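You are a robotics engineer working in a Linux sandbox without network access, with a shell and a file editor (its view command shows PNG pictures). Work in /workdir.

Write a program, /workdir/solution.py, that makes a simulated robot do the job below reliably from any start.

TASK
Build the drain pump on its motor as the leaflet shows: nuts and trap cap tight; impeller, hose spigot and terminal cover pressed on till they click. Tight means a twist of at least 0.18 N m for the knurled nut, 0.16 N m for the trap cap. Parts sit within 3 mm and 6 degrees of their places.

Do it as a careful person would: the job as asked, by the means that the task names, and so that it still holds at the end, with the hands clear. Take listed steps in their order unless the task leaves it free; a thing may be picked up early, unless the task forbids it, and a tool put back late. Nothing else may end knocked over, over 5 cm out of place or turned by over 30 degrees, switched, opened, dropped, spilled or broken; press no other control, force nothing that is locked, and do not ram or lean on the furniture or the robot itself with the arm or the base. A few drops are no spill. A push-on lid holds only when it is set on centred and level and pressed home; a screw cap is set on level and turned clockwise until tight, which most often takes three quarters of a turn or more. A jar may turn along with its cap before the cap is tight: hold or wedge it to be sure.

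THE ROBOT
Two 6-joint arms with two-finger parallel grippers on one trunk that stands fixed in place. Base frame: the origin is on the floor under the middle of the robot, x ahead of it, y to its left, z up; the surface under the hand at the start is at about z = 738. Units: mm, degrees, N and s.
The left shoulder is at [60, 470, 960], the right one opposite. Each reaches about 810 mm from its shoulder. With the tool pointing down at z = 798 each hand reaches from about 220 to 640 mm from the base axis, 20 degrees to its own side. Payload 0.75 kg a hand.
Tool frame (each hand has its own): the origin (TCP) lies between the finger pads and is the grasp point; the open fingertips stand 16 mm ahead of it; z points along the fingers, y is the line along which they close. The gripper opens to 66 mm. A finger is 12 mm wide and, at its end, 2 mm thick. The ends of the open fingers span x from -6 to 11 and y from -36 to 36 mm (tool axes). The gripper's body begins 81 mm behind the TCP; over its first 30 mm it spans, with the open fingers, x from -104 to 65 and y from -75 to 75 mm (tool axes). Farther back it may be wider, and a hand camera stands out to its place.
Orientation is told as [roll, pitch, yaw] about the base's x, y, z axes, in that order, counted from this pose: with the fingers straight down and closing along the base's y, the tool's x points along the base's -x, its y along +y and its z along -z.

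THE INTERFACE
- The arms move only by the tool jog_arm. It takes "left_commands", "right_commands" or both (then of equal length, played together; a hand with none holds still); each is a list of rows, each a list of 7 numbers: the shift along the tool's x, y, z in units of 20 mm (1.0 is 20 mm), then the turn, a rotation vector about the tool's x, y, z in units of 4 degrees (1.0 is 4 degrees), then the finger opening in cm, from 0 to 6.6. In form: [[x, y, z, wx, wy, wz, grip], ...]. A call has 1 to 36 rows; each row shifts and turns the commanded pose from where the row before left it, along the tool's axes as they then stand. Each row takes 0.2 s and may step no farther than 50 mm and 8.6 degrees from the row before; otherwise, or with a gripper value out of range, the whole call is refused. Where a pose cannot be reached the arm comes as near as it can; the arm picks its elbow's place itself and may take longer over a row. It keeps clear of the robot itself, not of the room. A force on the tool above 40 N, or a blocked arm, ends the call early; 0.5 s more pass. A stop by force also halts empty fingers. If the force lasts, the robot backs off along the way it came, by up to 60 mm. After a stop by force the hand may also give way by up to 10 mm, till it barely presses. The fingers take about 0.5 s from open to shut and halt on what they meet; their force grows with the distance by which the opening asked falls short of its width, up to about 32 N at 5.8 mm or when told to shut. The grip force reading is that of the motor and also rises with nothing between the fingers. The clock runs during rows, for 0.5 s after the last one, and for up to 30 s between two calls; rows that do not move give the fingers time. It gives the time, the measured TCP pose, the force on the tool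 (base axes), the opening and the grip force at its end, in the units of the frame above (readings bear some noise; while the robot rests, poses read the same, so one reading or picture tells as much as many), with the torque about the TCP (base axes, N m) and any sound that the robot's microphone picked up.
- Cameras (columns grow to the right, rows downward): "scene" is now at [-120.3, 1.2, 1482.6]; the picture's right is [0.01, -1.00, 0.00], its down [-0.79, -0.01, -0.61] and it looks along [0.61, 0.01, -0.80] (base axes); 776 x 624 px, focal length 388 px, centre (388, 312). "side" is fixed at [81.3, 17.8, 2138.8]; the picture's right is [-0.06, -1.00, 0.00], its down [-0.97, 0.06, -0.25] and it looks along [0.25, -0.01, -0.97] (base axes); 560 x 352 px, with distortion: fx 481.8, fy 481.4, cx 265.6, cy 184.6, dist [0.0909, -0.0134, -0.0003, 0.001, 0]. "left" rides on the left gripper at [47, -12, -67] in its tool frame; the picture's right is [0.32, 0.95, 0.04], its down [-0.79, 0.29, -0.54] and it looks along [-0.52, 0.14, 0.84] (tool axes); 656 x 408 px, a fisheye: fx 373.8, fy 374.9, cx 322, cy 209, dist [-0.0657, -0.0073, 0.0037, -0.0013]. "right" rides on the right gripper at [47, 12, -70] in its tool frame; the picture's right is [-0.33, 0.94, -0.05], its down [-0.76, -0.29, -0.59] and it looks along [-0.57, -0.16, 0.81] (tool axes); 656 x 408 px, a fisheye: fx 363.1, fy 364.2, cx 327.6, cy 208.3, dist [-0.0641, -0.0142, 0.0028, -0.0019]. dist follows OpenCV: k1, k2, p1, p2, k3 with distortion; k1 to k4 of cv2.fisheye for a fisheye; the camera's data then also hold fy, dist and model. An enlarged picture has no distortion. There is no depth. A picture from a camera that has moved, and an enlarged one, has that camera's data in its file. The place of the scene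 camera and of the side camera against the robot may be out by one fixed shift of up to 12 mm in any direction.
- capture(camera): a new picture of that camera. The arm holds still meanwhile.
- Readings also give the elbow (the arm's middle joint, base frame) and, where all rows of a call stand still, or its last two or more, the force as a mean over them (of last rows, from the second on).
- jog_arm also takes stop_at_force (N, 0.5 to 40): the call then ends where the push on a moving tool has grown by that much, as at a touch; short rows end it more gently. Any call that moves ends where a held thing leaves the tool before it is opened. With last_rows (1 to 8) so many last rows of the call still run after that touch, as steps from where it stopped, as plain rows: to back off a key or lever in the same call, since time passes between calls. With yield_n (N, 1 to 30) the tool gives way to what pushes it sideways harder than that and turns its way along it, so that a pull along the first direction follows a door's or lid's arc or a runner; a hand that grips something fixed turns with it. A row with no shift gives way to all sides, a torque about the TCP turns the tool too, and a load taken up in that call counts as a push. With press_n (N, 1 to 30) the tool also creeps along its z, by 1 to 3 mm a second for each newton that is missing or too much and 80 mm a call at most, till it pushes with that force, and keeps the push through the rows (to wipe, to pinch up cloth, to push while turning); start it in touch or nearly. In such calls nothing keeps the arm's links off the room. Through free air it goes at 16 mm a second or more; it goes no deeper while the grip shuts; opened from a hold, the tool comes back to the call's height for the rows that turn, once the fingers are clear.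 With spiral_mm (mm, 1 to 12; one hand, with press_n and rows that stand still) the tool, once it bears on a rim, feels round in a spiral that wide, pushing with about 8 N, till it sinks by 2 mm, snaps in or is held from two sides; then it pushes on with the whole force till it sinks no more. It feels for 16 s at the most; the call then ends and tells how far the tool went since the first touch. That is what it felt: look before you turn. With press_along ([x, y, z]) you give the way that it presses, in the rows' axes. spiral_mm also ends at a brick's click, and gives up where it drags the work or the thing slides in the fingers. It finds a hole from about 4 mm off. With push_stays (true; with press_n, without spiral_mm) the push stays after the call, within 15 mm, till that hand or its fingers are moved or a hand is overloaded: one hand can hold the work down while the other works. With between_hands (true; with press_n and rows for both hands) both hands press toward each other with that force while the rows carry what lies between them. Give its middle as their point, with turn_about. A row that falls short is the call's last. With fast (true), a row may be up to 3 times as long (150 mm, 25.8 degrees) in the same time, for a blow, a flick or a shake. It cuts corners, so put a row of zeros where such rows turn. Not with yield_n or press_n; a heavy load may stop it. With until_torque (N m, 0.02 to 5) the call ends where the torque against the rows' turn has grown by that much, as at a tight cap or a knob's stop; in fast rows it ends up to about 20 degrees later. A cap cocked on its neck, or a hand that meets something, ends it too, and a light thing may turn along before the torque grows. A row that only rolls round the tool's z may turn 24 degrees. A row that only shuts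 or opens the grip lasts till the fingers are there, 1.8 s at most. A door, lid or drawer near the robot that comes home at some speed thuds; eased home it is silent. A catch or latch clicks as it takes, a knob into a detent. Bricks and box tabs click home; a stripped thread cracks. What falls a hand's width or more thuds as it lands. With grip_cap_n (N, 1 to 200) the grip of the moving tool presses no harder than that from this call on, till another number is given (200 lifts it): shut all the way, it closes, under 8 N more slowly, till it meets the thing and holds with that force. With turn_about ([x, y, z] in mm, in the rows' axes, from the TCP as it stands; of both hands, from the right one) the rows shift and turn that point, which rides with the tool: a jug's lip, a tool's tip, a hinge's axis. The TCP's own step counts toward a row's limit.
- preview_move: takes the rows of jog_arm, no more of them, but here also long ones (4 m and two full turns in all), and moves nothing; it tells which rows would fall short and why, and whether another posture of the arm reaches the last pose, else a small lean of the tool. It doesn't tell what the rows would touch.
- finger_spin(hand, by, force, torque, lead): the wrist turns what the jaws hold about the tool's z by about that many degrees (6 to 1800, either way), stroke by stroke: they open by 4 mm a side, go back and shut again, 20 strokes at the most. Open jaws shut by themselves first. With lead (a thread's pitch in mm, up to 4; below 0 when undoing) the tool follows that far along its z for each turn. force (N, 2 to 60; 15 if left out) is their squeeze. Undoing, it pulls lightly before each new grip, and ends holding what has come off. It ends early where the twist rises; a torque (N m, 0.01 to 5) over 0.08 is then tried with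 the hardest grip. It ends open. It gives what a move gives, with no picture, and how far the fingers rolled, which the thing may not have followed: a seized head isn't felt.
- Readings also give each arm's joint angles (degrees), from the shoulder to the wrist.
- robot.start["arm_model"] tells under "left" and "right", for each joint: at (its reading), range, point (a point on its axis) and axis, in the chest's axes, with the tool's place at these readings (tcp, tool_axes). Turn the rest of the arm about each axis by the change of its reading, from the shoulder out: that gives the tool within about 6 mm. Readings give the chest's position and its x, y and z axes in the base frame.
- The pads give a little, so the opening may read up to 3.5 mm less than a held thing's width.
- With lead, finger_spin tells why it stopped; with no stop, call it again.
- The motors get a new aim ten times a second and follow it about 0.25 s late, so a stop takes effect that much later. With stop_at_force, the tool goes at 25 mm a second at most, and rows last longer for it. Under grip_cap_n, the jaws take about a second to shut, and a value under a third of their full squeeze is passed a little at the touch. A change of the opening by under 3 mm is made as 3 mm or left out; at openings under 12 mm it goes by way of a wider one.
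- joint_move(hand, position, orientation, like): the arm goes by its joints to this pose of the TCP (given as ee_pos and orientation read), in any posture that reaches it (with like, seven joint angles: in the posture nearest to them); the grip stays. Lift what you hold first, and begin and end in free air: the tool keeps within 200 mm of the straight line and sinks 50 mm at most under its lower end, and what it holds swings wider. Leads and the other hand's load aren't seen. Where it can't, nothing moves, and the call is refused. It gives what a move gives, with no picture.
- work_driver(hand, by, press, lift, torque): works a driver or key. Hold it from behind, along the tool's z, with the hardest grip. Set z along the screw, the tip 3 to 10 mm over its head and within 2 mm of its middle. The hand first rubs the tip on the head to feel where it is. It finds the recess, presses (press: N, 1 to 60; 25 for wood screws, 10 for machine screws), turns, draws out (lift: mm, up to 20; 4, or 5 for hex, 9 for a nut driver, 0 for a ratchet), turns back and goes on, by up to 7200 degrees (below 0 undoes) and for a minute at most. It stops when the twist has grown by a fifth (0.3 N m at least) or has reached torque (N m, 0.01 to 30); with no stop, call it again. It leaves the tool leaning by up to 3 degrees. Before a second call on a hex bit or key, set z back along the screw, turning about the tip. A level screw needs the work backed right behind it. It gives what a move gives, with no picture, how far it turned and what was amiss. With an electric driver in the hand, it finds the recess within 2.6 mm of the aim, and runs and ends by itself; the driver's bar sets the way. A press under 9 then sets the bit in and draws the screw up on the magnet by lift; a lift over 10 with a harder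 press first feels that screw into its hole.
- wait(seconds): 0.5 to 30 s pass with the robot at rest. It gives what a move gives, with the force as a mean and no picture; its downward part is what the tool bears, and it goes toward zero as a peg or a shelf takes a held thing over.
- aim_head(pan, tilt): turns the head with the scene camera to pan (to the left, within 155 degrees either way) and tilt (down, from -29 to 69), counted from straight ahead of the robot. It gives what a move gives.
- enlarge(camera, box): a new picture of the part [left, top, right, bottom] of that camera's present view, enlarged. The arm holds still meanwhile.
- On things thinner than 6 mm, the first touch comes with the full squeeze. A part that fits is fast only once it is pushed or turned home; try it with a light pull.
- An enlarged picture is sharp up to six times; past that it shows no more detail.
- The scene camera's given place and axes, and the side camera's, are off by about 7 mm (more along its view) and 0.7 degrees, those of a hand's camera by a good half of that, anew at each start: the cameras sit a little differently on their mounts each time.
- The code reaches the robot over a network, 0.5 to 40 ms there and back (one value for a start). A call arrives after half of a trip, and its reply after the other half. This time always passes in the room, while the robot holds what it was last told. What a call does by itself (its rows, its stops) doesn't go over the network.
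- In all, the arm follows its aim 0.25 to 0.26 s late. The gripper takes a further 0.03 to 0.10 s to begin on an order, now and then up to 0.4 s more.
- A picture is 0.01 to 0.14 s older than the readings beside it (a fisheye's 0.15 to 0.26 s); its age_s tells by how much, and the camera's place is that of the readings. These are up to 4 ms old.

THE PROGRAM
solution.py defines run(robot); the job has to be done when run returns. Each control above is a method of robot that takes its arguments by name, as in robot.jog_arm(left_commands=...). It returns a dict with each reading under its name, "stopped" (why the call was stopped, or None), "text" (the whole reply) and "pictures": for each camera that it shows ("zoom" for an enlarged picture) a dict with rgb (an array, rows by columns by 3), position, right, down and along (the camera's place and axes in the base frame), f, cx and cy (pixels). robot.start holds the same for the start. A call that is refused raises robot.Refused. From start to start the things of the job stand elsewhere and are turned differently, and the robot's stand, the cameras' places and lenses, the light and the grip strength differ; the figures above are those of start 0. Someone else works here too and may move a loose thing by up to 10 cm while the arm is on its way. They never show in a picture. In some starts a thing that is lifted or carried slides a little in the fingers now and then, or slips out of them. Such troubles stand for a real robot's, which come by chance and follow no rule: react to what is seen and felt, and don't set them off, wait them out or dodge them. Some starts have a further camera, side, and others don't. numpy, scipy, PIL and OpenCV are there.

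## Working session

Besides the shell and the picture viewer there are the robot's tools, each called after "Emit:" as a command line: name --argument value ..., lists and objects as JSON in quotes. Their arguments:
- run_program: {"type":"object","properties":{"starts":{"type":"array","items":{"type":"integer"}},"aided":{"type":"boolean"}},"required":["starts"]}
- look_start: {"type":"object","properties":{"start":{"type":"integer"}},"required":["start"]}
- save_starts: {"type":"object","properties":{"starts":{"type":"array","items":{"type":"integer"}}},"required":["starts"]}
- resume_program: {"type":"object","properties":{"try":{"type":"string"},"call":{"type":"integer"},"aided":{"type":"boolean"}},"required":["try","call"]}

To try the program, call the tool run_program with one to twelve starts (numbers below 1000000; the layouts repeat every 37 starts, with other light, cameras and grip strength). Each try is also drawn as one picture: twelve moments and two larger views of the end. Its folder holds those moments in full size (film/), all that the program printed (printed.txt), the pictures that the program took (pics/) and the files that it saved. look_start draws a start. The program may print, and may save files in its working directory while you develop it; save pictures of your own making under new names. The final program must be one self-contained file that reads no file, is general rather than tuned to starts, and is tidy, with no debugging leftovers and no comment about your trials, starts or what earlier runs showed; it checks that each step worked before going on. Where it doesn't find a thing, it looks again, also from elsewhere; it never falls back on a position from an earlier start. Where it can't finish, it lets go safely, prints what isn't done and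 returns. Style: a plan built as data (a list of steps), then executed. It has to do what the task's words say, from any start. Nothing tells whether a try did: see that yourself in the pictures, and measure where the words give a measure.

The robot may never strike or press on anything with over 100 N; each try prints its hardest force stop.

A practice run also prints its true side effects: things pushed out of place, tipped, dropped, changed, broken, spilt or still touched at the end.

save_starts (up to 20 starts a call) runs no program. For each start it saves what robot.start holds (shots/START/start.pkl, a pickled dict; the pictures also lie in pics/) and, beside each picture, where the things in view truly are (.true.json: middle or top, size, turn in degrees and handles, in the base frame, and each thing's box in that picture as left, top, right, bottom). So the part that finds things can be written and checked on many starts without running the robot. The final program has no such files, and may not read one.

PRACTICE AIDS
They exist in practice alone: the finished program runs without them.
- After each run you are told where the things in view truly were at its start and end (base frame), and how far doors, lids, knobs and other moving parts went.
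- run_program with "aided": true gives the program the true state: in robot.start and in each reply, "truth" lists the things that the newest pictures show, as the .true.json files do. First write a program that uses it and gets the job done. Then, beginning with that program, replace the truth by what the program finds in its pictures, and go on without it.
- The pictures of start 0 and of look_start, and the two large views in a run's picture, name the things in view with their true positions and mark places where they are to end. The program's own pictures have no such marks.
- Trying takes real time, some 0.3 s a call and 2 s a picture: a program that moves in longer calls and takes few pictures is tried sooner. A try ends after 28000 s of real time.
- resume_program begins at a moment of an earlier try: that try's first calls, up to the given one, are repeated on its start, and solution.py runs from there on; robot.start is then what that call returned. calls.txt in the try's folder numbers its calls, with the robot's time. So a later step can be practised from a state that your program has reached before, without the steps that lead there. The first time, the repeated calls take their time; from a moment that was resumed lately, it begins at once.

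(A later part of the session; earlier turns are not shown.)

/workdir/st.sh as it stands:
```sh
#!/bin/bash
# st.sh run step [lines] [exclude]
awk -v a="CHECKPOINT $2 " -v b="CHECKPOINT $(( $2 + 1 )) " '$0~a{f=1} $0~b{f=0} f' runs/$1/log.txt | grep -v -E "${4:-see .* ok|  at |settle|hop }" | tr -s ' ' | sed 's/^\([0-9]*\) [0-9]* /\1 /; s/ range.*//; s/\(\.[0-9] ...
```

```bash
cd /workdir; grep -h 'shadow' runs/086_*/log.txt | sed 's/array//g' | cut -c1-210; for s in 20 57; do grep -v -E 'see |settle|yellow' runs/086_start$s/log.txt | grep -B5 -A1 'out of reach' | cut -c1-150; done; grep -h shapes runs/086_*/log.txt | cut -d'[' -f2 | tr '\n' ' ' | cut -c1-500; echo; ./st.sh 086_start20 8 34 'see .* (motor|housing|rotor block) ok|  at |settle|among|yellow|push'
```

```text
115 192 shadow magnet rotor [(0.58, ([191., -79.]), 0), (0.58, ([191., -79.]), 0), (0.58, ([191., -79.]), 0), (0.57, ([191., -79.]), 0), (0.57, ([191., -79.]), 0)]
115 190 shadow magnet rotor [(0.64, ([191., -77.]), 0), (0.64, ([191., -77.]), 0), (0.63, ([191., -77.]), 0), (0.63, ([191., -77.]), 0), (0.63, ([191., -77.]), 0)]
115 191 shadow magnet rotor [(0.61, ([192., -78.]), 0), (0.6, ([192., -78.]), 0), (0.6, ([192., -78.]), 0), (0.6, ([192., -78.]), 0), (0.6, ([192., -78.]), 0)]
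127 233   among 90.03 0.46
127 233   among 179.96 0.49
127 233   among 89.97 0.44
130 239   at [-0.2  -0.68 -0.13]
131 240   width 37.0 37.52 22.7
132 243 TROUBLE the way is out of reach
155 268 hop terminal cover [ 199.77 -359.85  756.42] [ 462.   -492.    744.61] [0. 0. 1.] (-40, 270, Grip(height=12, width=22, ahead=3.0, dent=0, cant
--
165 285   width 37.0 37.54 22.2
169 295   taken 0 0.05
172 298   held [-4.88  0.33 18.75] [ 37.37  -0.82 -43.42]
177 305 hop magnet rotor [191.11 -79.19 778.24] [ 366.   -324.    744.77] [0. 0. 1.] (28, 90, Grip(height=28, width=20, ahead=3.0, dent=0, cant=0, asi
177 305 take magnet rotor right 28 180 (13, 20, 3.0, 0, 0, 0)
177 305 TROUBLE the way is out of reach
196 322 hop magnet rotor [191.11 -79.19 778.16] [ 366.   -324.    744.68] [0. 0. 1.] (28, 90, Grip(height=28, width=20, ahead=3.0, dent=0, cant=0, asi
131 237   width 37.0 37.48 22.3
135 245   taken 0 0.4
138 247   held [-4.98  0.26 19.33] [ 36.24  -0.45 -44.38]
143 254 hop magnet rotor [191.42 -76.69 778.86] [ 378.   -324.    745.46] [0. 0. 1.] (28, 90, Grip(height=28, width=20, ahead=3.0, dent=0, cant=0, asi
143 254 take magnet rotor right 28 180 (13, 20, 3.0, 0, 0, 0)
143 254 TROUBLE the way is out of reach
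162 271 hop magnet rotor [191.42 -76.69 778.87] [ 378.   -324.    745.47] [0. 0. 1.] (28, 90, Grip(height=28, width=20, ahead=3.0, dent=0, cant=0, asi
0.43 0.59 0.55 0.4 ] 0.45 0.64 0.53 0.41] 0.29 0.56 0.43 0.33] 0.47 0.73 0.69 0.59] 0.48 0.74 0.69 0.59] 0.43 0.66 0.6  0.44] 0.43 0.68 0.58 0.43] 0.33 0.61 0.57 0.38] 0.5  0.73 0.65 0.52] 0.49 0.73 0.64 0.52] 0.38 0.62 0.56 0.51] 0.38 0.59 0.56 0.5 ] 0.47 0.68 0.58 0.45] 0.47 0.67 0.58 0.47] 

935 CHECKPOINT 8 call 935
935 hop check valve [338.8 208.9 759.8] [378. 96. 745.1] [0. 0. 1.] (0, 300, Grip(height=16, width=18, ahead=3.0, dent=0, cant=0, 
935 take check valve left 0 255 (16, 18, 3.0, 0, 0, 0)
941 see 137 check valve ok 0.7 299 [-0.3 0.1 -0.6 0.1 0.1 0. ]
944 width 17.7 18.7 9.9
948 taken 0 1.0
951 see 138 check valve ok 0.6 271 [ 0. 0. -0.6 0. -0.1 0. ]
951 held [ 2.3 -0.0 25.5] [ -0.0 -0.1 -57.3 ]
956 take check valve right 28 30 (22, 18, 3.0, 0, 0, 0)
962 see 139 check valve ok 0.7 313 [-0.5 -0.3 1. 0.3 -0.2 -0. ]
965 width 18.1 18.7 9.6
969 see 140 check valve ok 0.7 124 [-0.1 -0.1 0.6 0.1 -0.1 0. ]
969 held [ 8.8 -0.1 25.6] [-26.4 0.1 -50.8]
973 see 141 check valve ok 0.7 134 [-0.5 -0.2 0.3 -0. 0.1 0. ]
973 held [ 9.0 -0.1 25.4] [-26.5 0.1 -50.7]
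975 lowered [-1.1 -0.5 6.9] 5.45
976 lowered [-1.0 -0.5 6.8] 5.36
977 lowered [-0.7 -0.6 6.8] 5.36
981 see 142 check valve ok 0.7 136 [-0.5 -0.2 0.4 0. 0.1 -0. ]
981 held [ 9.1 -0.1 25.2] [-26.5 0.1 -50.7]
984 lowered [-0.6 0.7 7. ] 5.51
985 lowered [-0.5 0.8 6.8 ] 5.32
986 lowered [-0.2 0.7 6.9 ] 5.42
990 see 143 check valve ok 0.7 136 [-0.4 -0.1 0.3 0.2 0.1 -0. ]
990 held [ 9.2 -0.0 25.1] [-26.5 -0.0 -50.7]
993 lowered [-0.3 0.4 7.2] 5.74
994 lowered [-0.4 0.5 7.1] 5.65
995 lowered [-0.1 0.4 7.1] 5.65
999 see 144 check valve ok 0.7 138 [-0.3 -0.2 0.2 0. 0.1 0. ]
999 held [ 9.3 -0.0 25.0] [-26.5 -0.0 -50.7]
1001 lowered [-0.3 0.3 7.3] 5.81
1002 lowered [-0.2 0.3 7.3] 5.82
1003 lowered [0.3 0.1 7.4 ] 5.89
1007 see 145 check valve ok 0.7 138 [-0.2 -0. 0.1 0.1 0. -0. ]
```

```bash
cd /workdir && ls && wc -l src/*.py && cat src/i_job.py
```

```text
blk.py
blk2.py
build.py
d2.py
dev.py
devtail.py
dims.py
dims2.py
dry.py
ed.py
exp.py
exp10.py
exp11.py
exp12.py
exp13.py
exp14.py
exp15.py
exp16.py
exp2.py
exp20.py
exp21.py
exp22.py
exp23.py
exp24.py
exp25.py
exp3.py
exp4.py
exp5.py
exp6.py
exp7.py
exp8.py
exp9.py
g2.sh
gi.sh
gl.sh
gs.sh
lay.py
lg.sh
m_.py
mont.py
off.py
pic.sh
pics
rng.py
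rp.py
runs
s1.py
s2.py
s3.py
s4.py
s5.py
shots
solution.py
src
st.sh
start0
sup.py
t1.py
t10.py
t11.py
t12.py
t13.py
t2.py
t20.py
t21.py
t22.py
t3.py
t4.py
t5.py
t6.py
t7.py
t8.py
t9.py
tmp
tr.sh
vp.sh
    94 src/a_geom.py
   247 src/b_vision.py
   118 src/c_parts.py
    39 src/d_kin.py
    71 src/e_est.py
   221 src/f_arm.py
   134 src/g_world.py
   263 src/g_xfind.py
   205 src/h_plan.py
   801 src/i_job.py
  2193 total


# ---------------------------------------------------------------- the job

# Heights are those of the part's foot in the motor's frame. The part is lined up at `hover`, meets its
# mate at `entry`, is lowered by hand to `lowered` and is then brought to its seat by the finish.
# leans: the angles to the part's axis at which the hand may hold it; yaws: the turns about it, where
# not all will do (a finger has to pass between the impeller's blades).
Step = namedtuple("Step", "part mate site hover entry lowered seat leans finish torque pitch yaws", defaults=(None, 0, 0, None))
PLAN = [
    Step("magnet rotor", "motor", AXIS, 70, 54, 19, 17, (0, 15, 28), None),
    Step("shaft seal", "magnet rotor", AXIS, 92, 72, 56, 50.3, (0, 15), None),
    Step("impeller", "magnet rotor", AXIS, 97, 81, 72.5, 71, (0,), "click"),
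    Step("gasket ring", "motor", AXIS, 106, 68, 57.5, 54, (0,), None, yaws=(0, 90, 180, 270)),
    Step("housing", "motor", AXIS, 97, 79, 54.3, 54.3, (0, 15, 28, 40, 50), None),
    *[Step("knurled nut", "motor", stud, 133, 115, 108.3, 102.3, (0,), "screw", 0.18, 1.0) for stud in STUDS],
    Step("check valve", "housing", OUTLET, 124, 108, 93.5, 92.3, (0, 15, 28), None),
    Step("hose spigot", "housing", OUTLET, 128, 108, 94, 92.3, (0,), "click"),
    Step("coin strainer", "housing", AXIS, 146, 130, 103.3, 102.3, (0, 15, 28), None),
    Step("trap cap", "housing", AXIS, 150, 130, 124.3, 118.3, (0,), "screw", 0.16, 4.0),
    Step("terminal cover", "motor", TERMINALS, 76, 52, 47, 45.7, (0, 12, 20, -12, -20), "click"),
]
STROKE, TRIES, RING_GRIP = 160, 7, Grip(7.3, 58)


class Job:
    def __init__(self, robot):
        self.robot, self.belief = robot, Belief()
        self.bench = Bench(self.belief)
        self.arms = [Arm(robot, self.belief, side) for side in ("left", "right")]
        self.head, self.planner, self.motor = Head(robot, self.belief), Planner(self.bench, self.arms), self.bench.motor
        self.parked, self.ruled_out, self.twists = set(), [], {}

    # ---- moving about

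    def load(self, arm):
        return next((thing for thing in self.bench.things if thing.parent is arm), None)

    def nearer(self, place):
        return min(self.arms, key=lambda arm: norm((place - arm.shoulder)[:2]))

    def park(self, arm):
        if arm not in self.parked:
            arm.follow(self.planner.way(arm, arm.parking, self.load(arm)))
            self.parked.add(arm)

    def travel(self, arm, target):
        for other in self.arms:
            if other is not arm or arm.adrift:
                self.park(other)
        if arm in self.parked:
            # A stop of either arm leaves the commanded pose unknown.
            arm.home()
            self.parked.remove(arm)
        arm.trim *= 0.4
        arm.follow(self.planner.way(arm, target, self.load(arm)))

    def look_at(self, arm, thing, margin=14):
        model = thing.kind.model
        size = math.hypot(model.radius, model.height / 2) + margin
        return arm.look(thing.middle(), np.clip(math.atan(size / norm(thing.middle() - arm.camera()[:3, 3])) / DEG, 17, 33))

    def calibrate(self, arm):
        """Learns the arm's errors from pictures of its fingers and of the motor."""
        for yaw, back, height, lean in ((0, 110, 210, 10), (-65, 90, 200, 10), (-140, 40, 210, 20), (0, 160, 190, 28), (65, 90, 230, 15), (140, 40, 210, 20)):
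            place = self.motor.pose()[:3, 3]
            out = heading(place - arm.shoulder)
            axes = rot(-toward(out + 90 * DEG) * lean * DEG) @ rot(Z * (out + yaw * DEG)) @ FINGERS_DOWN
            self.travel(arm, arm.raised(pose(place - back * toward(out), axes), place[2] + height))
            if back == 110:
                self.see_fingers(arm)
            self.bench.see(arm, self.look_at(arm, self.motor), self.motor)

    def see_fingers(self, arm):
        view, fingers = arm.look(apply(arm.pose(), PINCH), 33), finger_edges(arm.width)
        view.free[:] = 1
        fit = view.find(fingers, inv(arm.mount()), spread_about(arm.mount(), 4, 0.3))
        log("fingers", fit.support, untwist(arm.mount() @ fit.pose))  # dev
        if fit.support > 0.6:
            self.belief.update(lambda: inv(arm.mount()), arm.keys[2:], fit, 150)

    # ---- looking for things

    def survey(self):
        for arm in self.arms:
            self.park(arm)
        chart = take_stock(self.bench, self.head, self.head.look(), self.ruled_out)
        self.bench.clutter, self.bench.ground = chart.clutter(), chart.ground()

    def look_down(self, place, height=210):
        """Takes stock with the nearer hand's camera from above this place."""
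        arm, place = self.nearer(place), np.r_[place[:2], self.bench.top]
        self.travel(arm, arm.raised(pose(place, rot(Z * heading(place - arm.shoulder)) @ FINGERS_DOWN), place[2] + height))
        arm.grip(arm.WIDE)
        before = {thing: thing.pose()[:3, 3] for thing in self.bench.things}
        take_stock(self.bench, arm, arm.look(place, 33))
        self.ruled_out += [(thing.kind, foot) for thing, foot in before.items() if thing not in self.bench.things]

    def search(self, kinds):
        """Looks over the table with the hand cameras for as long as a thing of these kinds is missing."""
        for arm, kind in itertools.product(self.arms, kinds):
            if kind.model is GASKET and self.bench.missing(kind) and self.ring_clings(arm):
                self.wipe(arm, Thing(kind, self.bench))
        for place in [(300, 150), (300, -150), (540, -150), (540, 150), (500, 430), (290, 430), (290, -430), (500, -430)]:
            if any(map(self.bench.missing, kinds)):
                self.look_down(np.array([*place, 0]))
        if any(map(self.bench.missing, kinds)):
            self.search_shadow(kinds)

    def search_shadow(self, kinds):
        """Looks along the foot of the robot's stand, where things show by their edges more than by their colours."""
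        charts = {}
        for y in (380, 130, -130, -380):
            arm = self.nearer(y * Y)
            axes = rot(Y * 30 * DEG) @ rot(-Z * arm.sign * 18 * DEG) @ FINGERS_DOWN
            self.travel(arm, pose((280, y, self.bench.top + 270), axes) @ pose(-arm.mount()[:3, 3]))
            arm.grip(arm.WIDE)
            charts[y] = take_stock(self.bench, arm, arm.look((215, y, self.bench.top), 33))
        for kind in filter(self.bench.missing, kinds):
            sightings = [found for y, chart in charts.items() for found in chart.by_edges(kind, list(itertools.product((193, 215), range(y - 140, y + 141, 20))))]
            support, where = max(sightings, key=lambda found: found[0], default=(0, None))
            log("shadow", kind.name, [(round(s, 2), w[:2, 3].round(), round(tilt(w))) for s, w in sorted(sightings, key=lambda f: -f[0])[:5]])  # dev
            if support > 0.42:
                self.bench.things.append(Thing(kind, self.bench))
                self.bench.rest(self.bench.things[-1], where, 3, 5)

    def confirm(self, kind):
        """Checks from near by on a thing that is hard to tell from the table."""
        for _ in range(3):
            found = [thing for thing in self.bench.things if thing.kind is kind]
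            for thing in found:
                self.look_down(thing.middle())
            if all(thing in self.bench.things for thing in found):
                return
            self.survey()
            self.search([kind])

    # ---- taking and setting down

    def straddle(self, thing, hold, where):
        """Looks at a thing from just above and lowers the open fingers for a hold on the pose `where()`."""
        arm, kind, grasp = hold.arm, thing.kind, self.planner.grasp(hold)
        width = self.planner.width(kind, hold)
        log("take", kind.name, arm.side, hold.lean, hold.yaw, hold.grip[:])  # dev
        above = Z * max(28.0, thing.cloud()[:, 2].max() + 14 - apply(where() @ grasp, 16 * Z)[2]) + thing.loose * leeway(where() @ grasp)
        self.travel(arm, arm.raised(shifted(where() @ grasp, above + 8 * Z), 0))
        arm.grip(width + 30)
        view = self.look_at(arm, thing)
        for play, rock in ((1.5, 0), (4, 0), (1, 1.5)):
            thing.loosen((play, play, rock), (rock, rock, 1.5 * play))
            if self.bench.see(arm, view, thing):
                break
        else:
            if thing.loose:
                self.bench.things.remove(thing)
            raise Trouble(f"the {kind.name} is not where it was")
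        if kind.model is COVER and thing.loose:
            self.check_face(arm, view, thing)
        target = where() @ grasp
        near = apply(inv(target), self.bench.obstacles(thing))
        gaps = (12,) if kind.model is GASKET else (18, 12)
        arm.opening = next((min(width + gap, arm.WIDE) for gap in gaps if hand_room(near, width + gap) > 4), min(width + 8, arm.WIDE))
        arm.settle(shifted(target, above - 8 * Z), 1.0)
        if norm((arm.pose() - target)[:3, 3] - above + 8 * Z) > 8:
            raise Trouble(f"the hand does not get to the {kind.name}")
        arm.move(target, 6.0)
        log("  at", untwist(inv(target) @ arm.pose())[:3])  # dev
        arm.settle(target, 0.7 if kind.model is GASKET else 2.0)
        if kind.model is GASKET and tilt(thing.pose()) < 18:
            # The ring's wall rolls away under fingertips that are not right down on the ground.
            arm.press(3)
            arm.relax()
            log("  down", untwist(inv(target) @ arm.pose())[:3])  # dev

    def check_face(self, arm, view, thing):
        """Tells from near by on which of its four long faces the cover lies."""
        axes = thing.pose()[:3, :3]
        self.bench.see_among(arm, view, thing, [self.planner.resting(thing, thing.middle()[:2], axes @ rot(X * roll * DEG)) for roll in YAWS[::6]])
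        if thing.pose()[:3, 2] @ axes[:, 2] < 0.7:
            raise Trouble(f"the {thing.kind.name} lies on another face")

    def take(self, thing, hold, offset=np.eye(4)):
        arm, kind, width = hold.arm, thing.kind, self.planner.width(thing.kind, hold)
        arm.clicked = False
        self.straddle(thing, hold, lambda: thing.pose() @ offset)
        arm.grip(width - hold.grip.dent * self.bench.scale if hold.grip.dent else 0, kind.squeeze)
        for _ in range(4):
            log("  width", arm.width, width, arm.reply[arm.side + "_finger_force"])  # dev
            if not hold.grip.dent or arm.width < width - 1.1:
                break
            arm.grip(width + 6, kind.squeeze)
            arm.grip(width - hold.grip.dent * self.bench.scale, kind.squeeze)
        if abs(arm.width + hold.grip.dent + 1 - width) > 5:
            raise Trouble(f"the fingers did not close on the {kind.name}")

    def pick(self, thing, hold, play=1.0):
        """Takes a part and lifts it; False if it had to be put down again."""
        arm, from_table = hold.arm, thing.loose
        self.planner.tried.append(thing.pose() @ self.planner.grasp(hold))
        self.take(thing, hold)
        if from_table:
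            thing.origin = arm.pose(), thing.pose()
        held = inv(arm.pose()) @ thing.pose()
        held[1, 3] -= apply(held @ self.planner.grasp(hold), PINCH)[1]
        if hold.grip.dent:
            held = held @ upright((0, 0, 0), hold.yaw * DEG)
        thing.put(arm, arm.pose() @ held, (1.2, 0.5, 1.2), (1.5, 3, 1.5) if hold.lean >= 0 else (1, 0.5, 1.5))
        if hold.grip.aside:
            thing.loosen((3, 1.5, 4), 8)
        elif hold.grip.cant or thing.kind.model is COVER and hold.yaw % 90:
            thing.loosen(2, 6)
        elif thing.kind.model is IMPELLER:
            thing.loosen(0, 12 * np.abs(held[:3, 2]))
        arm.holding = arm.width
        if thing.kind.model is GASKET and from_table and not self.try_hold(arm, thing, play):
            return False
        arm.lift(25, 4.0)
        return True

    def hangs_well(self, arm, thing, play=1.0):
        """Whether the ring has neither swivelled nor ridden up in the fingers, and droops but little."""
        tool, where = thing.origin
        moved = (inv(arm.pose()) @ thing.pose() - inv(tool) @ where)[:3, 3]
        log("  hangs", moved)  # dev
        return (np.abs(moved - 4.5 * Z) < play * np.array([3.0, 3.5, 3.5])).all()

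    def try_hold(self, arm, thing, play):
        """Shakes the ring just over the table, and puts it down again unless it hangs well."""
        tool, where = thing.origin
        with contextlib.suppress(Trouble):
            arm.lift(18, 4.0)
            arm.shake(9)
            self.check_load(arm)
            # A wall that is pinched flat clings to the finger afterwards.
            if self.hangs_well(arm, thing, play) and arm.holding > 1.3:
                return True
        arm.move(shifted(tool, 7 * Z), 4.0)
        arm.grip(arm.width + 12)
        self.bench.rest(thing, where, 5, 4)
        arm.lift(15, 4.0)
        arm.shake()
        return False

    def ring_clings(self, arm):
        """Whether the ring has stayed on a fingertip."""
        self.park(arm)
        arm.grip(14)
        tips = apply(inv(arm.mount()), list(itertools.product(range(8, 20, 2), range(-19, 20, 2), [14])))
        log("  red", arm.look(apply(arm.pose(), PINCH), 33).red(tips))  # dev
        return arm.look(apply(arm.pose(), PINCH), 33).red(tips) > 0.03

    def wipe(self, arm, ring):
        """Leans the hand both ways just over a free place, so that the table twists the ring off the finger."""
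        self.bench.rest(ring, arm.parking, 0, 0)
        obstacles, ways = self.bench.obstacles(), []
        for spot in np.vstack(self.planner.spots(ring, obstacles)):
            where = pose((*spot, self.bench.top + 1.5))
            holds = self.planner.holds(ring.kind, where, ring.kind.waist, (30, -30), obstacles, YAWS[::2])
            pairs = [(hold, hold._replace(lean=-hold.lean)) for hold in holds if hold.arm is arm and hold._replace(lean=-hold.lean) in holds]
            ways += [(sum(map(holds.get, pair)), [where @ self.planner.grasp(hold) for hold in pair]) for pair in pairs]
        if not ways:
            raise Trouble("no room to wipe the ring off the finger")
        tools = min(ways, key=lambda way: way[0])[1]
        self.planner.tried += tools
        self.travel(arm, shifted(tools[0], 25 * Z))
< truncated lines 355-589 >
...uld then lift the pump with it.
            arm.relax()
            if not arm.clicked:
                arm.move(self.tool_for(arm, self.seat(step, step.entry + 8), arm.pose()), 3.0)
            if arm.clicked:
                return
        raise Trouble(f"the {step.part} does not go in")

    def click(self, step, hold, thing):
        """Presses harder and harder until the part is heard to snap, unless the hand sinks past the seat."""
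        arm = hold.arm
        lowest = arm.pose()[2, 3] - self.gap(step, thing)[2] - 5
        with contextlib.suppress(Trouble):
            for push in range(4, 31, 2):
                if not arm.clicked and arm.pose()[2, 3] > lowest:
                    arm.press(push)
                    log("  push", push, apply(inv(self.seat(step)) @ arm.pose(), PINCH), arm.reply[arm.side + "_wrist_force"], arm.pose()[2, 3] - lowest)  # dev
        if arm.clicked:
            return self.note_click(thing)
        if arm.pose()[2, 3] > lowest:
            self.leave(step, thing)
        raise Trouble(f"the {step.part} does not click")

    def note_click(self, thing):
        """Notes that a part which is made to click is now fast on the pump."""
        for step in PLAN:
            if (step.part, step.finish) == (thing.kind.name, "click"):
                self.leave(step, thing)
                thing.step = step

    def screw(self, step, hold, thing):
        """Runs the part down stroke by stroke, then turns it in small steps until the wrist feels it tight."""
        thing.put(self.motor, self.seat(step) @ pose(Z * self.gap(step, thing)[2]), (0.6, 0.6, 1.5), (1.5, 1.5, 0.1))
        arm, idle = hold.arm, []
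        for stroke in range(12):
            if stroke or arm.aim[5] > 100 * DEG or tilt(arm.pose()) < 174:
                self.regrip(step, arm, thing)
            arm.press(2)
            free = min(360 * (self.gap(step, thing)[2] - 1.3) / step.pitch, STROKE - arm.aim[5] / DEG)
            if free > 20 and thing.kind.model is NUT:
                arm.roll(free)
                idle.append(arm.torque())
            firm = []
            while arm.aim[5] < (STROKE - 4) * DEG and len(firm) < 14:
                arm.roll(min(3.5 if firm else 14, STROKE - arm.aim[5] / DEG))
                twist_now = arm.torque() - np.median(idle + [0.04, 0.04])
                firm = firm + [twist_now] if twist_now > 0.055 else []
                idle += [] if firm else [arm.torque()]
                if firm: log("  twist", arm.q[5] / DEG, twist_now, apply(inv(self.seat(step)) @ arm.pose(), PINCH))  # dev
                if len(firm) > 1 and np.mean(firm[-2:]) > step.torque + 0.075:
                    self.twists[step] = np.mean(firm[-2:])
                    return
        raise Trouble(f"the {step.part} does not get tight")

    def regrip(self, step, arm, thing):
        """Opens the fingers, winds the wrist back and takes the part again, in line with its thread."""
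        arm.relax()
        arm.grip(arm.width + 8)
        thing.loosen((0.2, 0.2, 1.5 * step.pitch), (0.5, 0.5, 0))
        for within in (2.5, 1.4):
            view = self.look_at(arm, thing, 45)
            self.see_pump(arm, view)
            if not self.bench.see(arm, view, thing):
                raise Trouble(f"the {step.part} is not on its thread")
            tool = turned(arm.pose(), turn_between(arm.pose()[:3, 2], -Z), apply(arm.pose(), PINCH))
            miss = apply(self.seat(step), Z * (self.gap(step, thing)[2] + thing.kind.pinch.height)) - apply(tool, PINCH)
            log("  regrip", self.gap(step, thing), thing.pose()[:2, 2] / DEG, miss)  # dev
            if norm(miss * (1, 1, 0.55)) > within:
                arm.move(shifted(tool, miss + 3 * Z))
                arm.settle(shifted(tool, miss), 1.0)
            if within > 2:
                arm.roll(-STROKE - arm.aim[5] / DEG)
        arm.grip(0)
        if abs(arm.width + 1 - thing.kind.pinch.width * self.bench.scale) > 3:
            raise Trouble(f"the fingers did not close on the {step.part}")

    def leave(self, step, thing):
        """Notes that the part now rides on the motor, about on its seat."""
        play = 2.5 if thing.kind.pinch.dent else 1.0
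        thing.put(self.motor, self.seat(step) @ upright((0, 0, 0), self.spin(thing)), (play, play, 3), 2)

    def spin(self, thing):
        return heading((inv(self.motor.pose()) @ thing.pose())[:3, 0])

    def let_go(self, step, arm, thing):
        self.leave(step, thing)
        if thing.kind.model is GASKET and arm.width < 6:
            # The hand gives way outward, or the finger inside the ring would rub on the impeller and lift it.
            out = toward(heading((arm.pose() - thing.pose())[:, 3]))
            arm.grip(arm.width + 5.5)
            arm.opening = 12.5
            arm.move(shifted(arm.pose(), 2.5 * out + 4 * Z), 1.2)
            arm.move(arm.raised(shifted(arm.pose(), 10 * out + 32 * Z), 0), 4.0)
        else:
            arm.relax()
            arm.grip(arm.width + 13)
            arm.lift(self.bench.scale * (thing.kind.model.height - thing.kind.pinch.height) + 32, 5.0)

    def inspect(self, step, arm, thing):
        """Looks at the part from two sides; True if it sits on its seat."""
        seen, intact, fresh = [], [], arm in self.parked
        for yaw in (-40, 50):
            if fresh or seen:
                out = heading(thing.middle() - arm.shoulder) + yaw * DEG * (1 if fresh else np.sign(-arm.q[5]))
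                self.travel(arm, arm.raised(pose(thing.middle() - 55 * toward(out), rot(Z * out) @ FINGERS_DOWN), self.crest() + 32))
            arm.grip(arm.WIDE)
            view = self.look_at(arm, thing, 45)
            self.see_pump(arm, view)
            intact.append(thing.kind.model is not GASKET or self.stays(arm, view, self.fitted("impeller")))
            seen.append(self.bench.see(arm, view, thing, 0.5 if thing.kind.model is GASKET else 0.33)
                        or self.bench.see_among(arm, view, thing, self.mishaps(step, thing)))
            log("  seated", seen[-1], self.gap(step, thing), tilt(thing.pose()))  # dev
        if not any(intact):
            raise Trouble("the rotor has come out")
        if not any(seen):
            self.lose(thing)
        gap = self.gap(step, thing)
        return norm(gap[:2]) < (1.9 if thing.kind.model is GASKET else 4) and abs(gap[2]) < 2.5 and tilt(thing.pose()) < 5.5

    def stays(self, arm, view, thing):
        """Whether a fitted part that is free to turn still shows on its seat."""
        seat = self.seat(thing.step)
        return (self.bench.see_among(arm, view, thing, [seat @ upright((0, 0, 0), yaw * DEG) for yaw in range(0, thing.kind.period, 15)])
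                and norm(self.gap(thing.step, thing)) < 5)

    def mishaps(self, step, thing):
        """The poses in which a part may have come to rest: on its seat, stuck above it, or propped up at one side."""
        seat, radius = self.seat(step) @ upright((0, 0, 0), self.spin(thing)), thing.kind.model.radius * self.bench.scale
        stuck = [shifted(seat, Z * height) for height in np.arange(0, step.hover - step.seat - 15, 7)]
        return stuck + [turned(seat, toward((yaw - 90) * DEG) * tip * DEG, seat[:3, 3] - radius * toward(yaw * DEG)) for tip in (15, 30) for yaw in YAWS[::3]]

    def lose(self, thing):
        """Looks on the table for a part that does not show on the pump."""
        self.bench.things.remove(thing)
        self.bench.fallen.append(thing.kind)
        self.survey()
        self.search([thing.kind])
        if self.bench.missing(thing.kind):
            self.bench.things.append(thing)
        raise Trouble(f"the {thing.kind.name} does not show on its seat")

    def crest(self):
        return max(thing.cloud()[:, 2].max() for thing in self.bench.things if self.motor in (thing, thing.parent))

    def mend(self, step, thing):
        """Has another go at a part that is on its mate but not home. Gives the hold."""
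        kind = thing.kind
        holds = self.seat_holds(step, RING_GRIP if kind.model is GASKET else None)
        hold = min(holds, key=holds.get)
        arm, own = hold.arm, hold._replace(yaw=hold.yaw - (self.spin(thing) - wrap(self.spin(thing), (kind.period or 1) * DEG)) / DEG)
        log("mend", step.part, self.gap(step, thing), hold.yaw)  # dev
        if kind.model is GASKET:
            with contextlib.suppress(Slip):
                self.slide_ring(step, hold, thing)
        elif kind.model is SEAL:
            self.straddle(thing, own._replace(grip=Grip(kind.model.height + 9, 2)), thing.pose)
            arm.press(3)
            # A seal that is propped on the rim of its bore is rubbed toward its low side.
            arm.move(shifted(arm.pose(), 2.5 * toward(heading(thing.pose()[:, 2]))), 1.0, -4 * Z)
            arm.press(6)
        elif step.finish:
            self.take(thing, own)
            getattr(self, step.finish)(step, hold, thing)
        else:
            self.pick(thing, own)
            self.insert(step, hold)
        return hold

    def slide_ring(self, step, hold, thing):
        """Takes a ring that is perched on its collar from outside, and slides it until it drops on."""
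        def gap():
            return (thing.pose() - self.seat(step))[:3, 3] * (1, 1, 0)

        arm, grasp = hold.arm, self.planner.grasp(hold)
        across = min(abs(gap() @ (self.seat(step) @ grasp)[:3, 0]) / 6, 1)
        # Taken a little beyond its middle, the ring can only slip toward its seat.
        self.straddle(thing, hold, lambda: shifted(self.seat(step), gap() + 2.5 * across * unit(gap())))
        # Across the line of closing it has to be lifted, or its dented sides would jam on the collar.
        arm.grip(self.planner.width(thing.kind, hold) - 5 - 3 * across, thing.kind.squeeze)
        arm.lift(4 * across, 1.5)
        goal = target = shifted(self.seat(step) @ grasp, (1.5 + 2.5 * across) * Z - 0.6 * unit(gap()))
        for _ in range(3):
            arm.move(target, 1.5)
            target = shifted(target, 0.6 * (apply(goal, PINCH) - apply(arm.pose(), PINCH)))
            log("  slid", apply(inv(self.seat(step)) @ arm.pose(), PINCH) - apply(inv(self.seat(step)) @ goal, PINCH))  # dev

    def fit(self, step):
        """Carries out one step, going on with a part that an earlier attempt left on its mate."""
        if any(thing.step == step for thing in self.bench.things):
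            return
        if not self.seat_holds(step):
            self.bring_near(PLAN[PLAN.index(step):])
        thing = next((thing for thing in self.bench.things if thing.parent is self.motor and not thing.step), None)
        if thing:
            self.inspect(step, self.nearer(thing.middle()), thing)
        for _ in range(3):
            if thing and tilt(thing.pose()) > 18:
                self.set_aside(thing, self.motor.pose())
                thing = None
            if thing:
                hold = self.mend(step, thing)
            else:
                self.search([KINDS[step.part]])
                hold = self.fetch(step)
                thing = self.load(hold.arm)
                self.insert(step, hold)
                if step.finish:
                    getattr(self, step.finish)(step, hold, thing)
            self.let_go(step, hold.arm, thing)
            good = self.inspect(step, hold.arm, thing) or step.finish == "click"
            truth_report(self, step)  # dev
            if good:
                thing.step = step
                return
        raise Trouble(f"the {step.part} is not on its seat")

    # ---- getting going, and going on after trouble

    def prepare(self):
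        for arm in self.arms:
            arm.home()
            self.parked.add(arm)
        self.survey()
        for arm in self.arms:
            self.calibrate(arm)
        self.search(KINDS.values())
        self.confirm(KINDS["rotor block"])

    def arrange(self):
        self.clear_stand()
        self.bring_near(PLAN)
        self.make_room(PLAN)

    def stand_down(self):
        """Puts back what is still held, and parks both hands. Gives the places where they were."""
        places = []
        for arm in [arm for arm in self.arms if arm not in self.parked]:
            places.append(arm.pose()[:3, 3])
            arm.relax()
            if arm.clicked and self.load(arm):
                self.note_click(self.load(arm))
            thing = self.load(arm)
            if thing and arm.width > arm.holding - 3.5:
                tool, where = thing.origin
                arm.lift(50, 5.0)
                self.travel(arm, shifted(tool, 20 * Z + leeway(tool)))
                # Rubber cannot be felt in the fingers, so they keep above a ring that may have stayed behind.
                arm.move(shifted(tool, 10 * Z * (thing.kind.model in RUBBER)), 2.5)
                arm.relax()
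                self.bench.rest(thing, where, 3, 4)
            elif thing:
                self.bench.things.remove(thing)
            if thing:
                self.bench.fallen.append(thing.kind)
            if arm.opening < arm.width + 3:
                arm.grip(arm.width + 12)
            arm.lift(50, 6.0)
            if 0 < arm.holding < 5:
                arm.shake()
            self.park(arm)
        return places

    def attempt(self, action, *arguments):
        """Does something; after trouble it parks, looks where everything is, and tries again."""
        self.planner.tried.clear()
        self.ruled_out.clear()
        for failures in range(TRIES):
            try:
                if failures and action != self.stand_down:
                    places = self.stand_down()
                    self.survey()
                    for place in places:
                        self.look_down(place, 170)
                return action(*arguments)
            except (Trouble, self.robot.Refused, ValueError) as trouble:
                print(f"Trouble: {trouble}.")
                log("TROUBLE", trouble if isinstance(trouble, Trouble) else traceback.format_exc(limit=-3)); truth_moves(self)  # dev
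        raise Trouble("too many attempts have failed")

    def work(self, plan):
        """Executes the plan. Gives the steps that are not done."""
        left = list(plan)
        try:
            self.attempt(self.prepare)
            checkpoint(self, "p")  # dev
            self.attempt(self.arrange)
            while left:
                checkpoint(self, len(plan) - len(left))  # dev
                self.attempt(self.fit, left[0])
                left.pop(0)
        except Trouble as trouble:
            print(f"Giving up: {trouble}.")
        with contextlib.suppress(Trouble):
            self.attempt(self.stand_down)
        return left


def run(robot):
    job = Job(robot)
    left = job.work(PLAN)
    print("Tightened: " + (", ".join(f"{step.part} {twist:.2f} N m" for step, twist in job.twists.items()) or "nothing"))
    print("Not fitted: " + ", ".join(step.part for step in left) if left else "The pump is built.")
```

```bash
cd /workdir && sed -n 250,500p src/i_job.py
```

```text
        return arm.look(apply(arm.pose(), PINCH), 33).red(tips) > 0.03

    def wipe(self, arm, ring):
        """Leans the hand both ways just over a free place, so that the table twists the ring off the finger."""
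        self.bench.rest(ring, arm.parking, 0, 0)
        obstacles, ways = self.bench.obstacles(), []
        for spot in np.vstack(self.planner.spots(ring, obstacles)):
            where = pose((*spot, self.bench.top + 1.5))
            holds = self.planner.holds(ring.kind, where, ring.kind.waist, (30, -30), obstacles, YAWS[::2])
            pairs = [(hold, hold._replace(lean=-hold.lean)) for hold in holds if hold.arm is arm and hold._replace(lean=-hold.lean) in holds]
            ways += [(sum(map(holds.get, pair)), [where @ self.planner.grasp(hold) for hold in pair]) for pair in pairs]
        if not ways:
            raise Trouble("no room to wipe the ring off the finger")
        tools = min(ways, key=lambda way: way[0])[1]
        self.planner.tried += tools
        self.travel(arm, shifted(tools[0], 25 * Z))
        for tool in tools:
            arm.move(shifted(tool, 25 * Z))
            arm.move(tool, 4.0)
            arm.lift(22, 6.0)
        self.bench.fallen.append(ring.kind)
        self.look_down(tools[0][:3, 3], 170)

    def check_load(self, arm, view=None):
        """Measures how the part sits in the fingers."""
        thing = self.load(arm)
        view = view or self.look_at(arm, thing, 8)
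        # Seen along its axis, a part does not show how it has swivelled.
        aslant = norm(np.cross(unit(thing.middle() - arm.camera()[:3, 3]), thing.pose()[:3, 2])) > 0.37
        for play in (1, 4):
            thing.loosen(play * np.array([0.8, 0.2, 0.8]), play * np.array([0.5, 2, 0.5]) * (aslant or play > 1 or thing.kind.model is GASKET))
            if self.bench.see(arm, view, thing):
                log("  held", (inv(arm.pose()) @ thing.pose())[:3, 3], (inv(arm.pose()) @ thing.pose())[:3, 2] / DEG)  # dev
                return
        raise Trouble(f"the {thing.kind.name} is not in the hand as it was")

    def tool_for(self, arm, goal, near):
        """The tool pose, close to `near`, that brings the held part to the goal."""
        thing = self.load(arm)
        held = inv(arm.pose()) @ thing.pose()
        if thing.kind.model is GASKET:
            # However it hangs, the ring swings level about the fingertips when it is let go.
            level = turned(near @ held, turn_between((near @ held)[:3, 2], goal[:3, 2]), apply(near, 16 * Z))
            return shifted(near, (goal - level)[:3, 3])
        r = (inv(goal) @ near @ held)[:3, :3]
        spin = math.atan2(r[1, 0] - r[0, 1], r[0, 0] + r[1, 1])
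        if thing.kind.period:
            spin -= wrap(spin, thing.kind.period * DEG)
        tool = goal @ upright((0, 0, 0), spin) @ inv(held)
        q = arm.joints_for(shifted(tool, 15 * Z))
        if q is None or hand_room(apply(inv(forward(q, arm.shoulder)), STAND + 15 * Z), arm.WIDE) < 7:
            return shifted(near, (goal - near @ held)[:3, 3])
        return tool

    def hop(self, thing, remaining, keep_out=None):
        """Moves a part to a better place on the table."""
        for _ in range(TRIES):
            pick, goal, place = self.planner.first_hop(thing, remaining, keep_out)
            log("hop", thing.kind.name, thing.middle(), goal[:3, 3], goal[:3, 2], place[1:])  # dev
            if self.pick(thing, pick, 1.7):
                break
        else:
            raise Trouble(f"the {thing.kind.name} does not hang well")
        arm, near = pick.arm, goal @ self.planner.grasp(place)
        goal = goal @ upright((0, 0, 0), (place.yaw - pick.yaw) * DEG)
        self.travel(arm, arm.raised(shifted(near, 66 * Z), 0))
        if Chart(self.bench, arm.look(goal[:3, 3], 33), arm.camera()).taken(thing.cloud(goal)):
            self.planner.tried.append(near)
            raise Trouble(f"something lies where the {thing.kind.name} was to go")
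        arm.move(shifted(near, 22 * Z))
        self.check_load(arm)
        target = self.tool_for(arm, goal, near)
        arm.settle(shifted(target, 7 * Z), 1.5)
        arm.move(shifted(target, (2 if thing.kind.model is GASKET else -1.5) * Z), 2.5)
        where = thing.pose()
        where = turned(where, turn_between(where[:3, 2], goal[:3, 2]), thing.middle())
        arm.relax()
        arm.grip(arm.width + 16)
        self.bench.rest(thing, shifted(where, Z * (goal[2, 3] - where[2, 3])), 2.5, 4)
        arm.lift(thing.cloud()[:, 2].max() - arm.pose()[2, 3] + 30)
        if thing.kind.model is GASKET:
            arm.shake()

    # ---- arranging the bench

    def draw(self, pull):
        """Pulls the motor by its post straight toward the shoulder, the only way in which the arm is stiff."""
        arm, goal = pull.hold.arm, pull.stage
        self.take(self.motor, pull.hold, pull.post)
        foot, start = (self.motor.pose() @ pull.post)[:3, 3], apply(arm.pose(), PINCH)
        way = unit((arm.shoulder - foot) * (1, 1, 0))
        try:
            arm.move(shifted(arm.pose(), way * norm((goal @ pull.post)[:3, 3] - foot)), 5.0, 4 * way)
        except Trouble as trouble:
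            print(f"The pull ended early: {trouble}.")
        log("  pulled", apply(arm.pose(), PINCH) - start, (goal @ pull.post)[:3, 3] - foot, arm.reply[arm.side + "_wrist_force"], arm.width, heading(goal[:, 0]) / DEG, heading(self.motor.pose()[:, 0]) / DEG)  # dev
        arm.relax()
        arm.grip(arm.width + 16)
        self.bench.rest(self.motor, shifted(goal, (foot + apply(arm.pose(), PINCH) - start - (goal @ pull.post)[:3, 3]) * (1, 1, 0)), 7, 6)
        arm.lift(75)
        self.survey()
        log("  motor", self.motor.pose()[:3, 3], heading(self.motor.pose()[:, 0]) / DEG)  # dev

    def bring_near(self, steps):
        """Draws the motor within reach for these steps, after moving aside the parts that lie in its way."""
        sites = [step.site for step in steps]
        for _ in range(12):
            if self.planner.shortfall(self.motor.pose(), sites) <= 0:
                return
            pull = self.planner.pull(sites)
            if pull.in_the_way:
                self.set_aside(min(pull.in_the_way, key=lambda thing: norm(thing.middle() - pull.hold.arm.shoulder)), pull.goal, pull.swept)
            else:
                self.draw(pull)
        raise Trouble("the motor does not come within reach")

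    def set_aside(self, thing, motor_pose, swept=()):
        """Moves a part well clear of where the pump is built, if possible within the nearer hand's upright reach."""
        shoulder = self.nearer(motor_pose[:3, 3]).shoulder
        ring = [motor_pose[:3, 3] + radius * toward(angle) for radius in (90, 135) for angle in np.arange(0, 6.3, 0.15)]
        self.hop(thing, lambda where: 12 * (norm((where[:3, 3] - shoulder)[:2]) > UPRIGHT_REACH), np.array([*ring, *swept]))

    def clear_stand(self):
        """Brings out the parts at the foot of the robot's stand while a hand has room to lean in."""
        for thing in [thing for thing in self.bench.things if thing.loose and thing.kind.waist and thing.middle()[0] < 212]:
            if self.planner.carry_holds(thing.kind, thing.pose(), self.bench.obstacles(thing)):
                self.set_aside(thing, self.motor.pose())

    def make_room(self, steps):
        """Moves the parts that the growing pump would shield from the hands."""
        pump, shielded = [], []
        for step in steps:
            kind = KINDS[step.part]
            for thing in self.bench.things:
                if thing.kind is kind and thing.loose and pump and norm(thing.middle() - self.motor.middle()) < 230:
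                    holds = self.planner.holds(kind, thing.pose(), kind.waist, CARRY_LEANS, np.vstack([self.bench.obstacles(thing), *pump]))
                    if min(holds.values(), default=math.inf) > 7:
                        shielded.append(thing)
            if step.seat + kind.model.height > MOTOR.height:
                pump.append(apply(self.seat(step), kind.model.cloud * self.bench.scale))
        for thing in dict.fromkeys(shielded):
            self.set_aside(thing, self.motor.pose())

    # ---- fetching a part for its seat

    def seat_holds(self, step, grip=None):
        kind = KINDS[step.part]
        seat = self.seat(step)
        obstacles = self.bench.obstacles(*[thing for thing in self.bench.things if not thing.step and thing is not self.motor])
        obstacles = obstacles[(np.hypot(*(obstacles - seat[:3, 3])[:, :2].T) > 34) & (obstacles[:, 2] > seat[2, 3] + kind.pinch.height)]
        holds = self.planner.holds(kind, seat, grip or kind.pinch, step.leans, obstacles, step.yaws)
        # Where the hand leans back, the part hides its seat from the camera.
        return {hold: effort + 3 * (hold.lean < 0) for hold, effort in holds.items()}

    def fitted(self, name):
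        return next((thing for thing in self.bench.things if thing.kind.name == name and thing.step), None)

    def seat(self, step, height=None):
        """The pose of the part's foot on its way in, in line with its mate."""
        scale, site, mate = self.bench.scale, np.array([*step.site, 0.0]), self.fitted(step.mate)
        if mate:
            site = apply(inv(self.motor.pose()) @ mate.pose(), scale * (site + Z * (step.entry - mate.step.seat))) / scale
        return self.motor.pose() @ pose(scale * np.r_[site[:2], step.seat if height is None else height])

    def fetch(self, step):
        """Takes a part for this step in a hold that suits its seat. Gives that hold."""
        kind, goals = KINDS[step.part], self.seat_holds(step)
        if not goals:
            raise Trouble(f"the seat of the {kind.name} is out of reach")

        def ways(thing, where):
            picks = self.planner.holds(kind, where, kind.pinch._replace(cant=0), {hold.lean for hold in goals}, self.bench.obstacles(thing))
            return self.planner.matches({hold: effort for hold, effort in picks.items() if effort < 9}, goals, kind.period)

        for _ in range(9):
            loose = [thing for thing in self.bench.things if thing.kind is kind and thing.parent is self.bench]
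            if not loose:
                raise Trouble(f"no {kind.name} in sight")
            direct = [(*way, thing) for thing in loose for way in ways(thing, thing.pose())]
            if direct:
                _, pick, place, thing = min(direct, key=lambda way: way[0])
                if self.pick(thing, pick):
                    return place
            else:
                thing = min(loose, key=lambda thing: min(norm(thing.middle() - hold.arm.shoulder) for hold in goals))
                self.hop(thing, lambda where: min([math.inf] + [way[0] for way in ways(thing, where)]))
        raise Trouble(f"the {kind.name} could not be taken")

    # ---- fitting

    def see_pump(self, arm, view):
        housing = self.fitted("housing")
        if housing:
            housing.loosen((0.4, 0.4, 0.1), (0.1, 0.1, 0.4))
        # The housing hardly shows how it is turned, so it stands in for the motor only where it hides it.
        hidden = housing and self.bench.match(arm, view, self.motor, False).count < 70
        # At the table's edge the motor may rock.
        for play, rock in ((0.7, 0), (5, 0), (1, 1.5)):
            self.motor.loosen((play, play, rock), (rock, rock, 0.6 * play))
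            if self.bench.see(arm, view, housing if hidden else self.motor):
                if housing and not hidden:
                    self.bench.see(arm, view, housing)
                return
        raise Trouble("the motor is not where it was")

    def gap(self, step, thing):
        """Where a part's foot is against its seat."""
        return apply(inv(self.seat(step)), thing.pose()[:3, 3])

    def line_up(self, step, hold, height, within, aside):
        """Looks at the held part and at the pump, and brings the part in line at this height."""
        arm = hold.arm
        view = arm.look(self.seat(step, step.entry)[:3, 3], 33)
        self.check_load(arm, view)
        if self.load(arm).kind.model is GASKET and height == step.hover and not self.hangs_well(arm, self.load(arm), 1.25):
            raise Trouble(f"the {step.part} has slipped in the fingers")
        self.see_pump(arm, view)
        target = self.tool_for(arm, self.seat(step, height) @ pose(aside), self.seat(step) @ self.planner.grasp(hold))
        if arm.pose()[2, 3] > target[2, 3] + 10:
            arm.move(target, 5.0)
        arm.settle(target, within, (inv(arm.pose()) @ self.load(arm).pose())[:3, 3])

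    def lower(self, step, arm, aside):
        """Lowers the held part with a light push; False if it catches on its mate."""
        thing = self.load(arm)
        target = self.tool_for(arm, self.seat(step, step.lowered) @ pose(aside), arm.pose())
        if thing.kind.model is GASKET:
            # The ring stays down in any case: on the way back up it could catch under the impeller.
            with contextlib.suppress(Trouble):
                arm.move(target, 2.0)
            log("  lowered", self.gap(step, thing), (arm.pose() - target)[2, 3])  # dev
            return True
        arm.move(target, 2.0)
        for push in (3, 6, 0):
            short = (apply(arm.pose(), PINCH) - apply(target, PINCH))[2] / self.bench.scale
            log("  lowered", self.gap(step, thing), short)  # dev
            if short < 1.5 or not push:
                return arm.clicked or short < 0.5 * min(step.entry - step.lowered, 10) + 0.55 * step.pitch
            arm.press(push)

    def insert(self, step, hold):
        """Brings the held part onto its mate. After a miss it aims a little to the other side."""
        arm, aside = hold.arm, np.zeros(3)
        self.travel(arm, arm.raised(self.seat(step, step.hover + 6) @ self.planner.grasp(hold), 0))
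        self.line_up(step, hold, step.hover, 1.2, aside)
        for _ in range(9):
            self.line_up(step, hold, step.entry + 4, 0.6, aside)
            if self.lower(step, arm, aside):
                return
            aside = np.clip(aside - (0.5, 0.5, 0) * self.gap(step, self.load(arm)), -1.5, 1.5)
            # The part may still slip in and click, and would then lift the pump with it.
```

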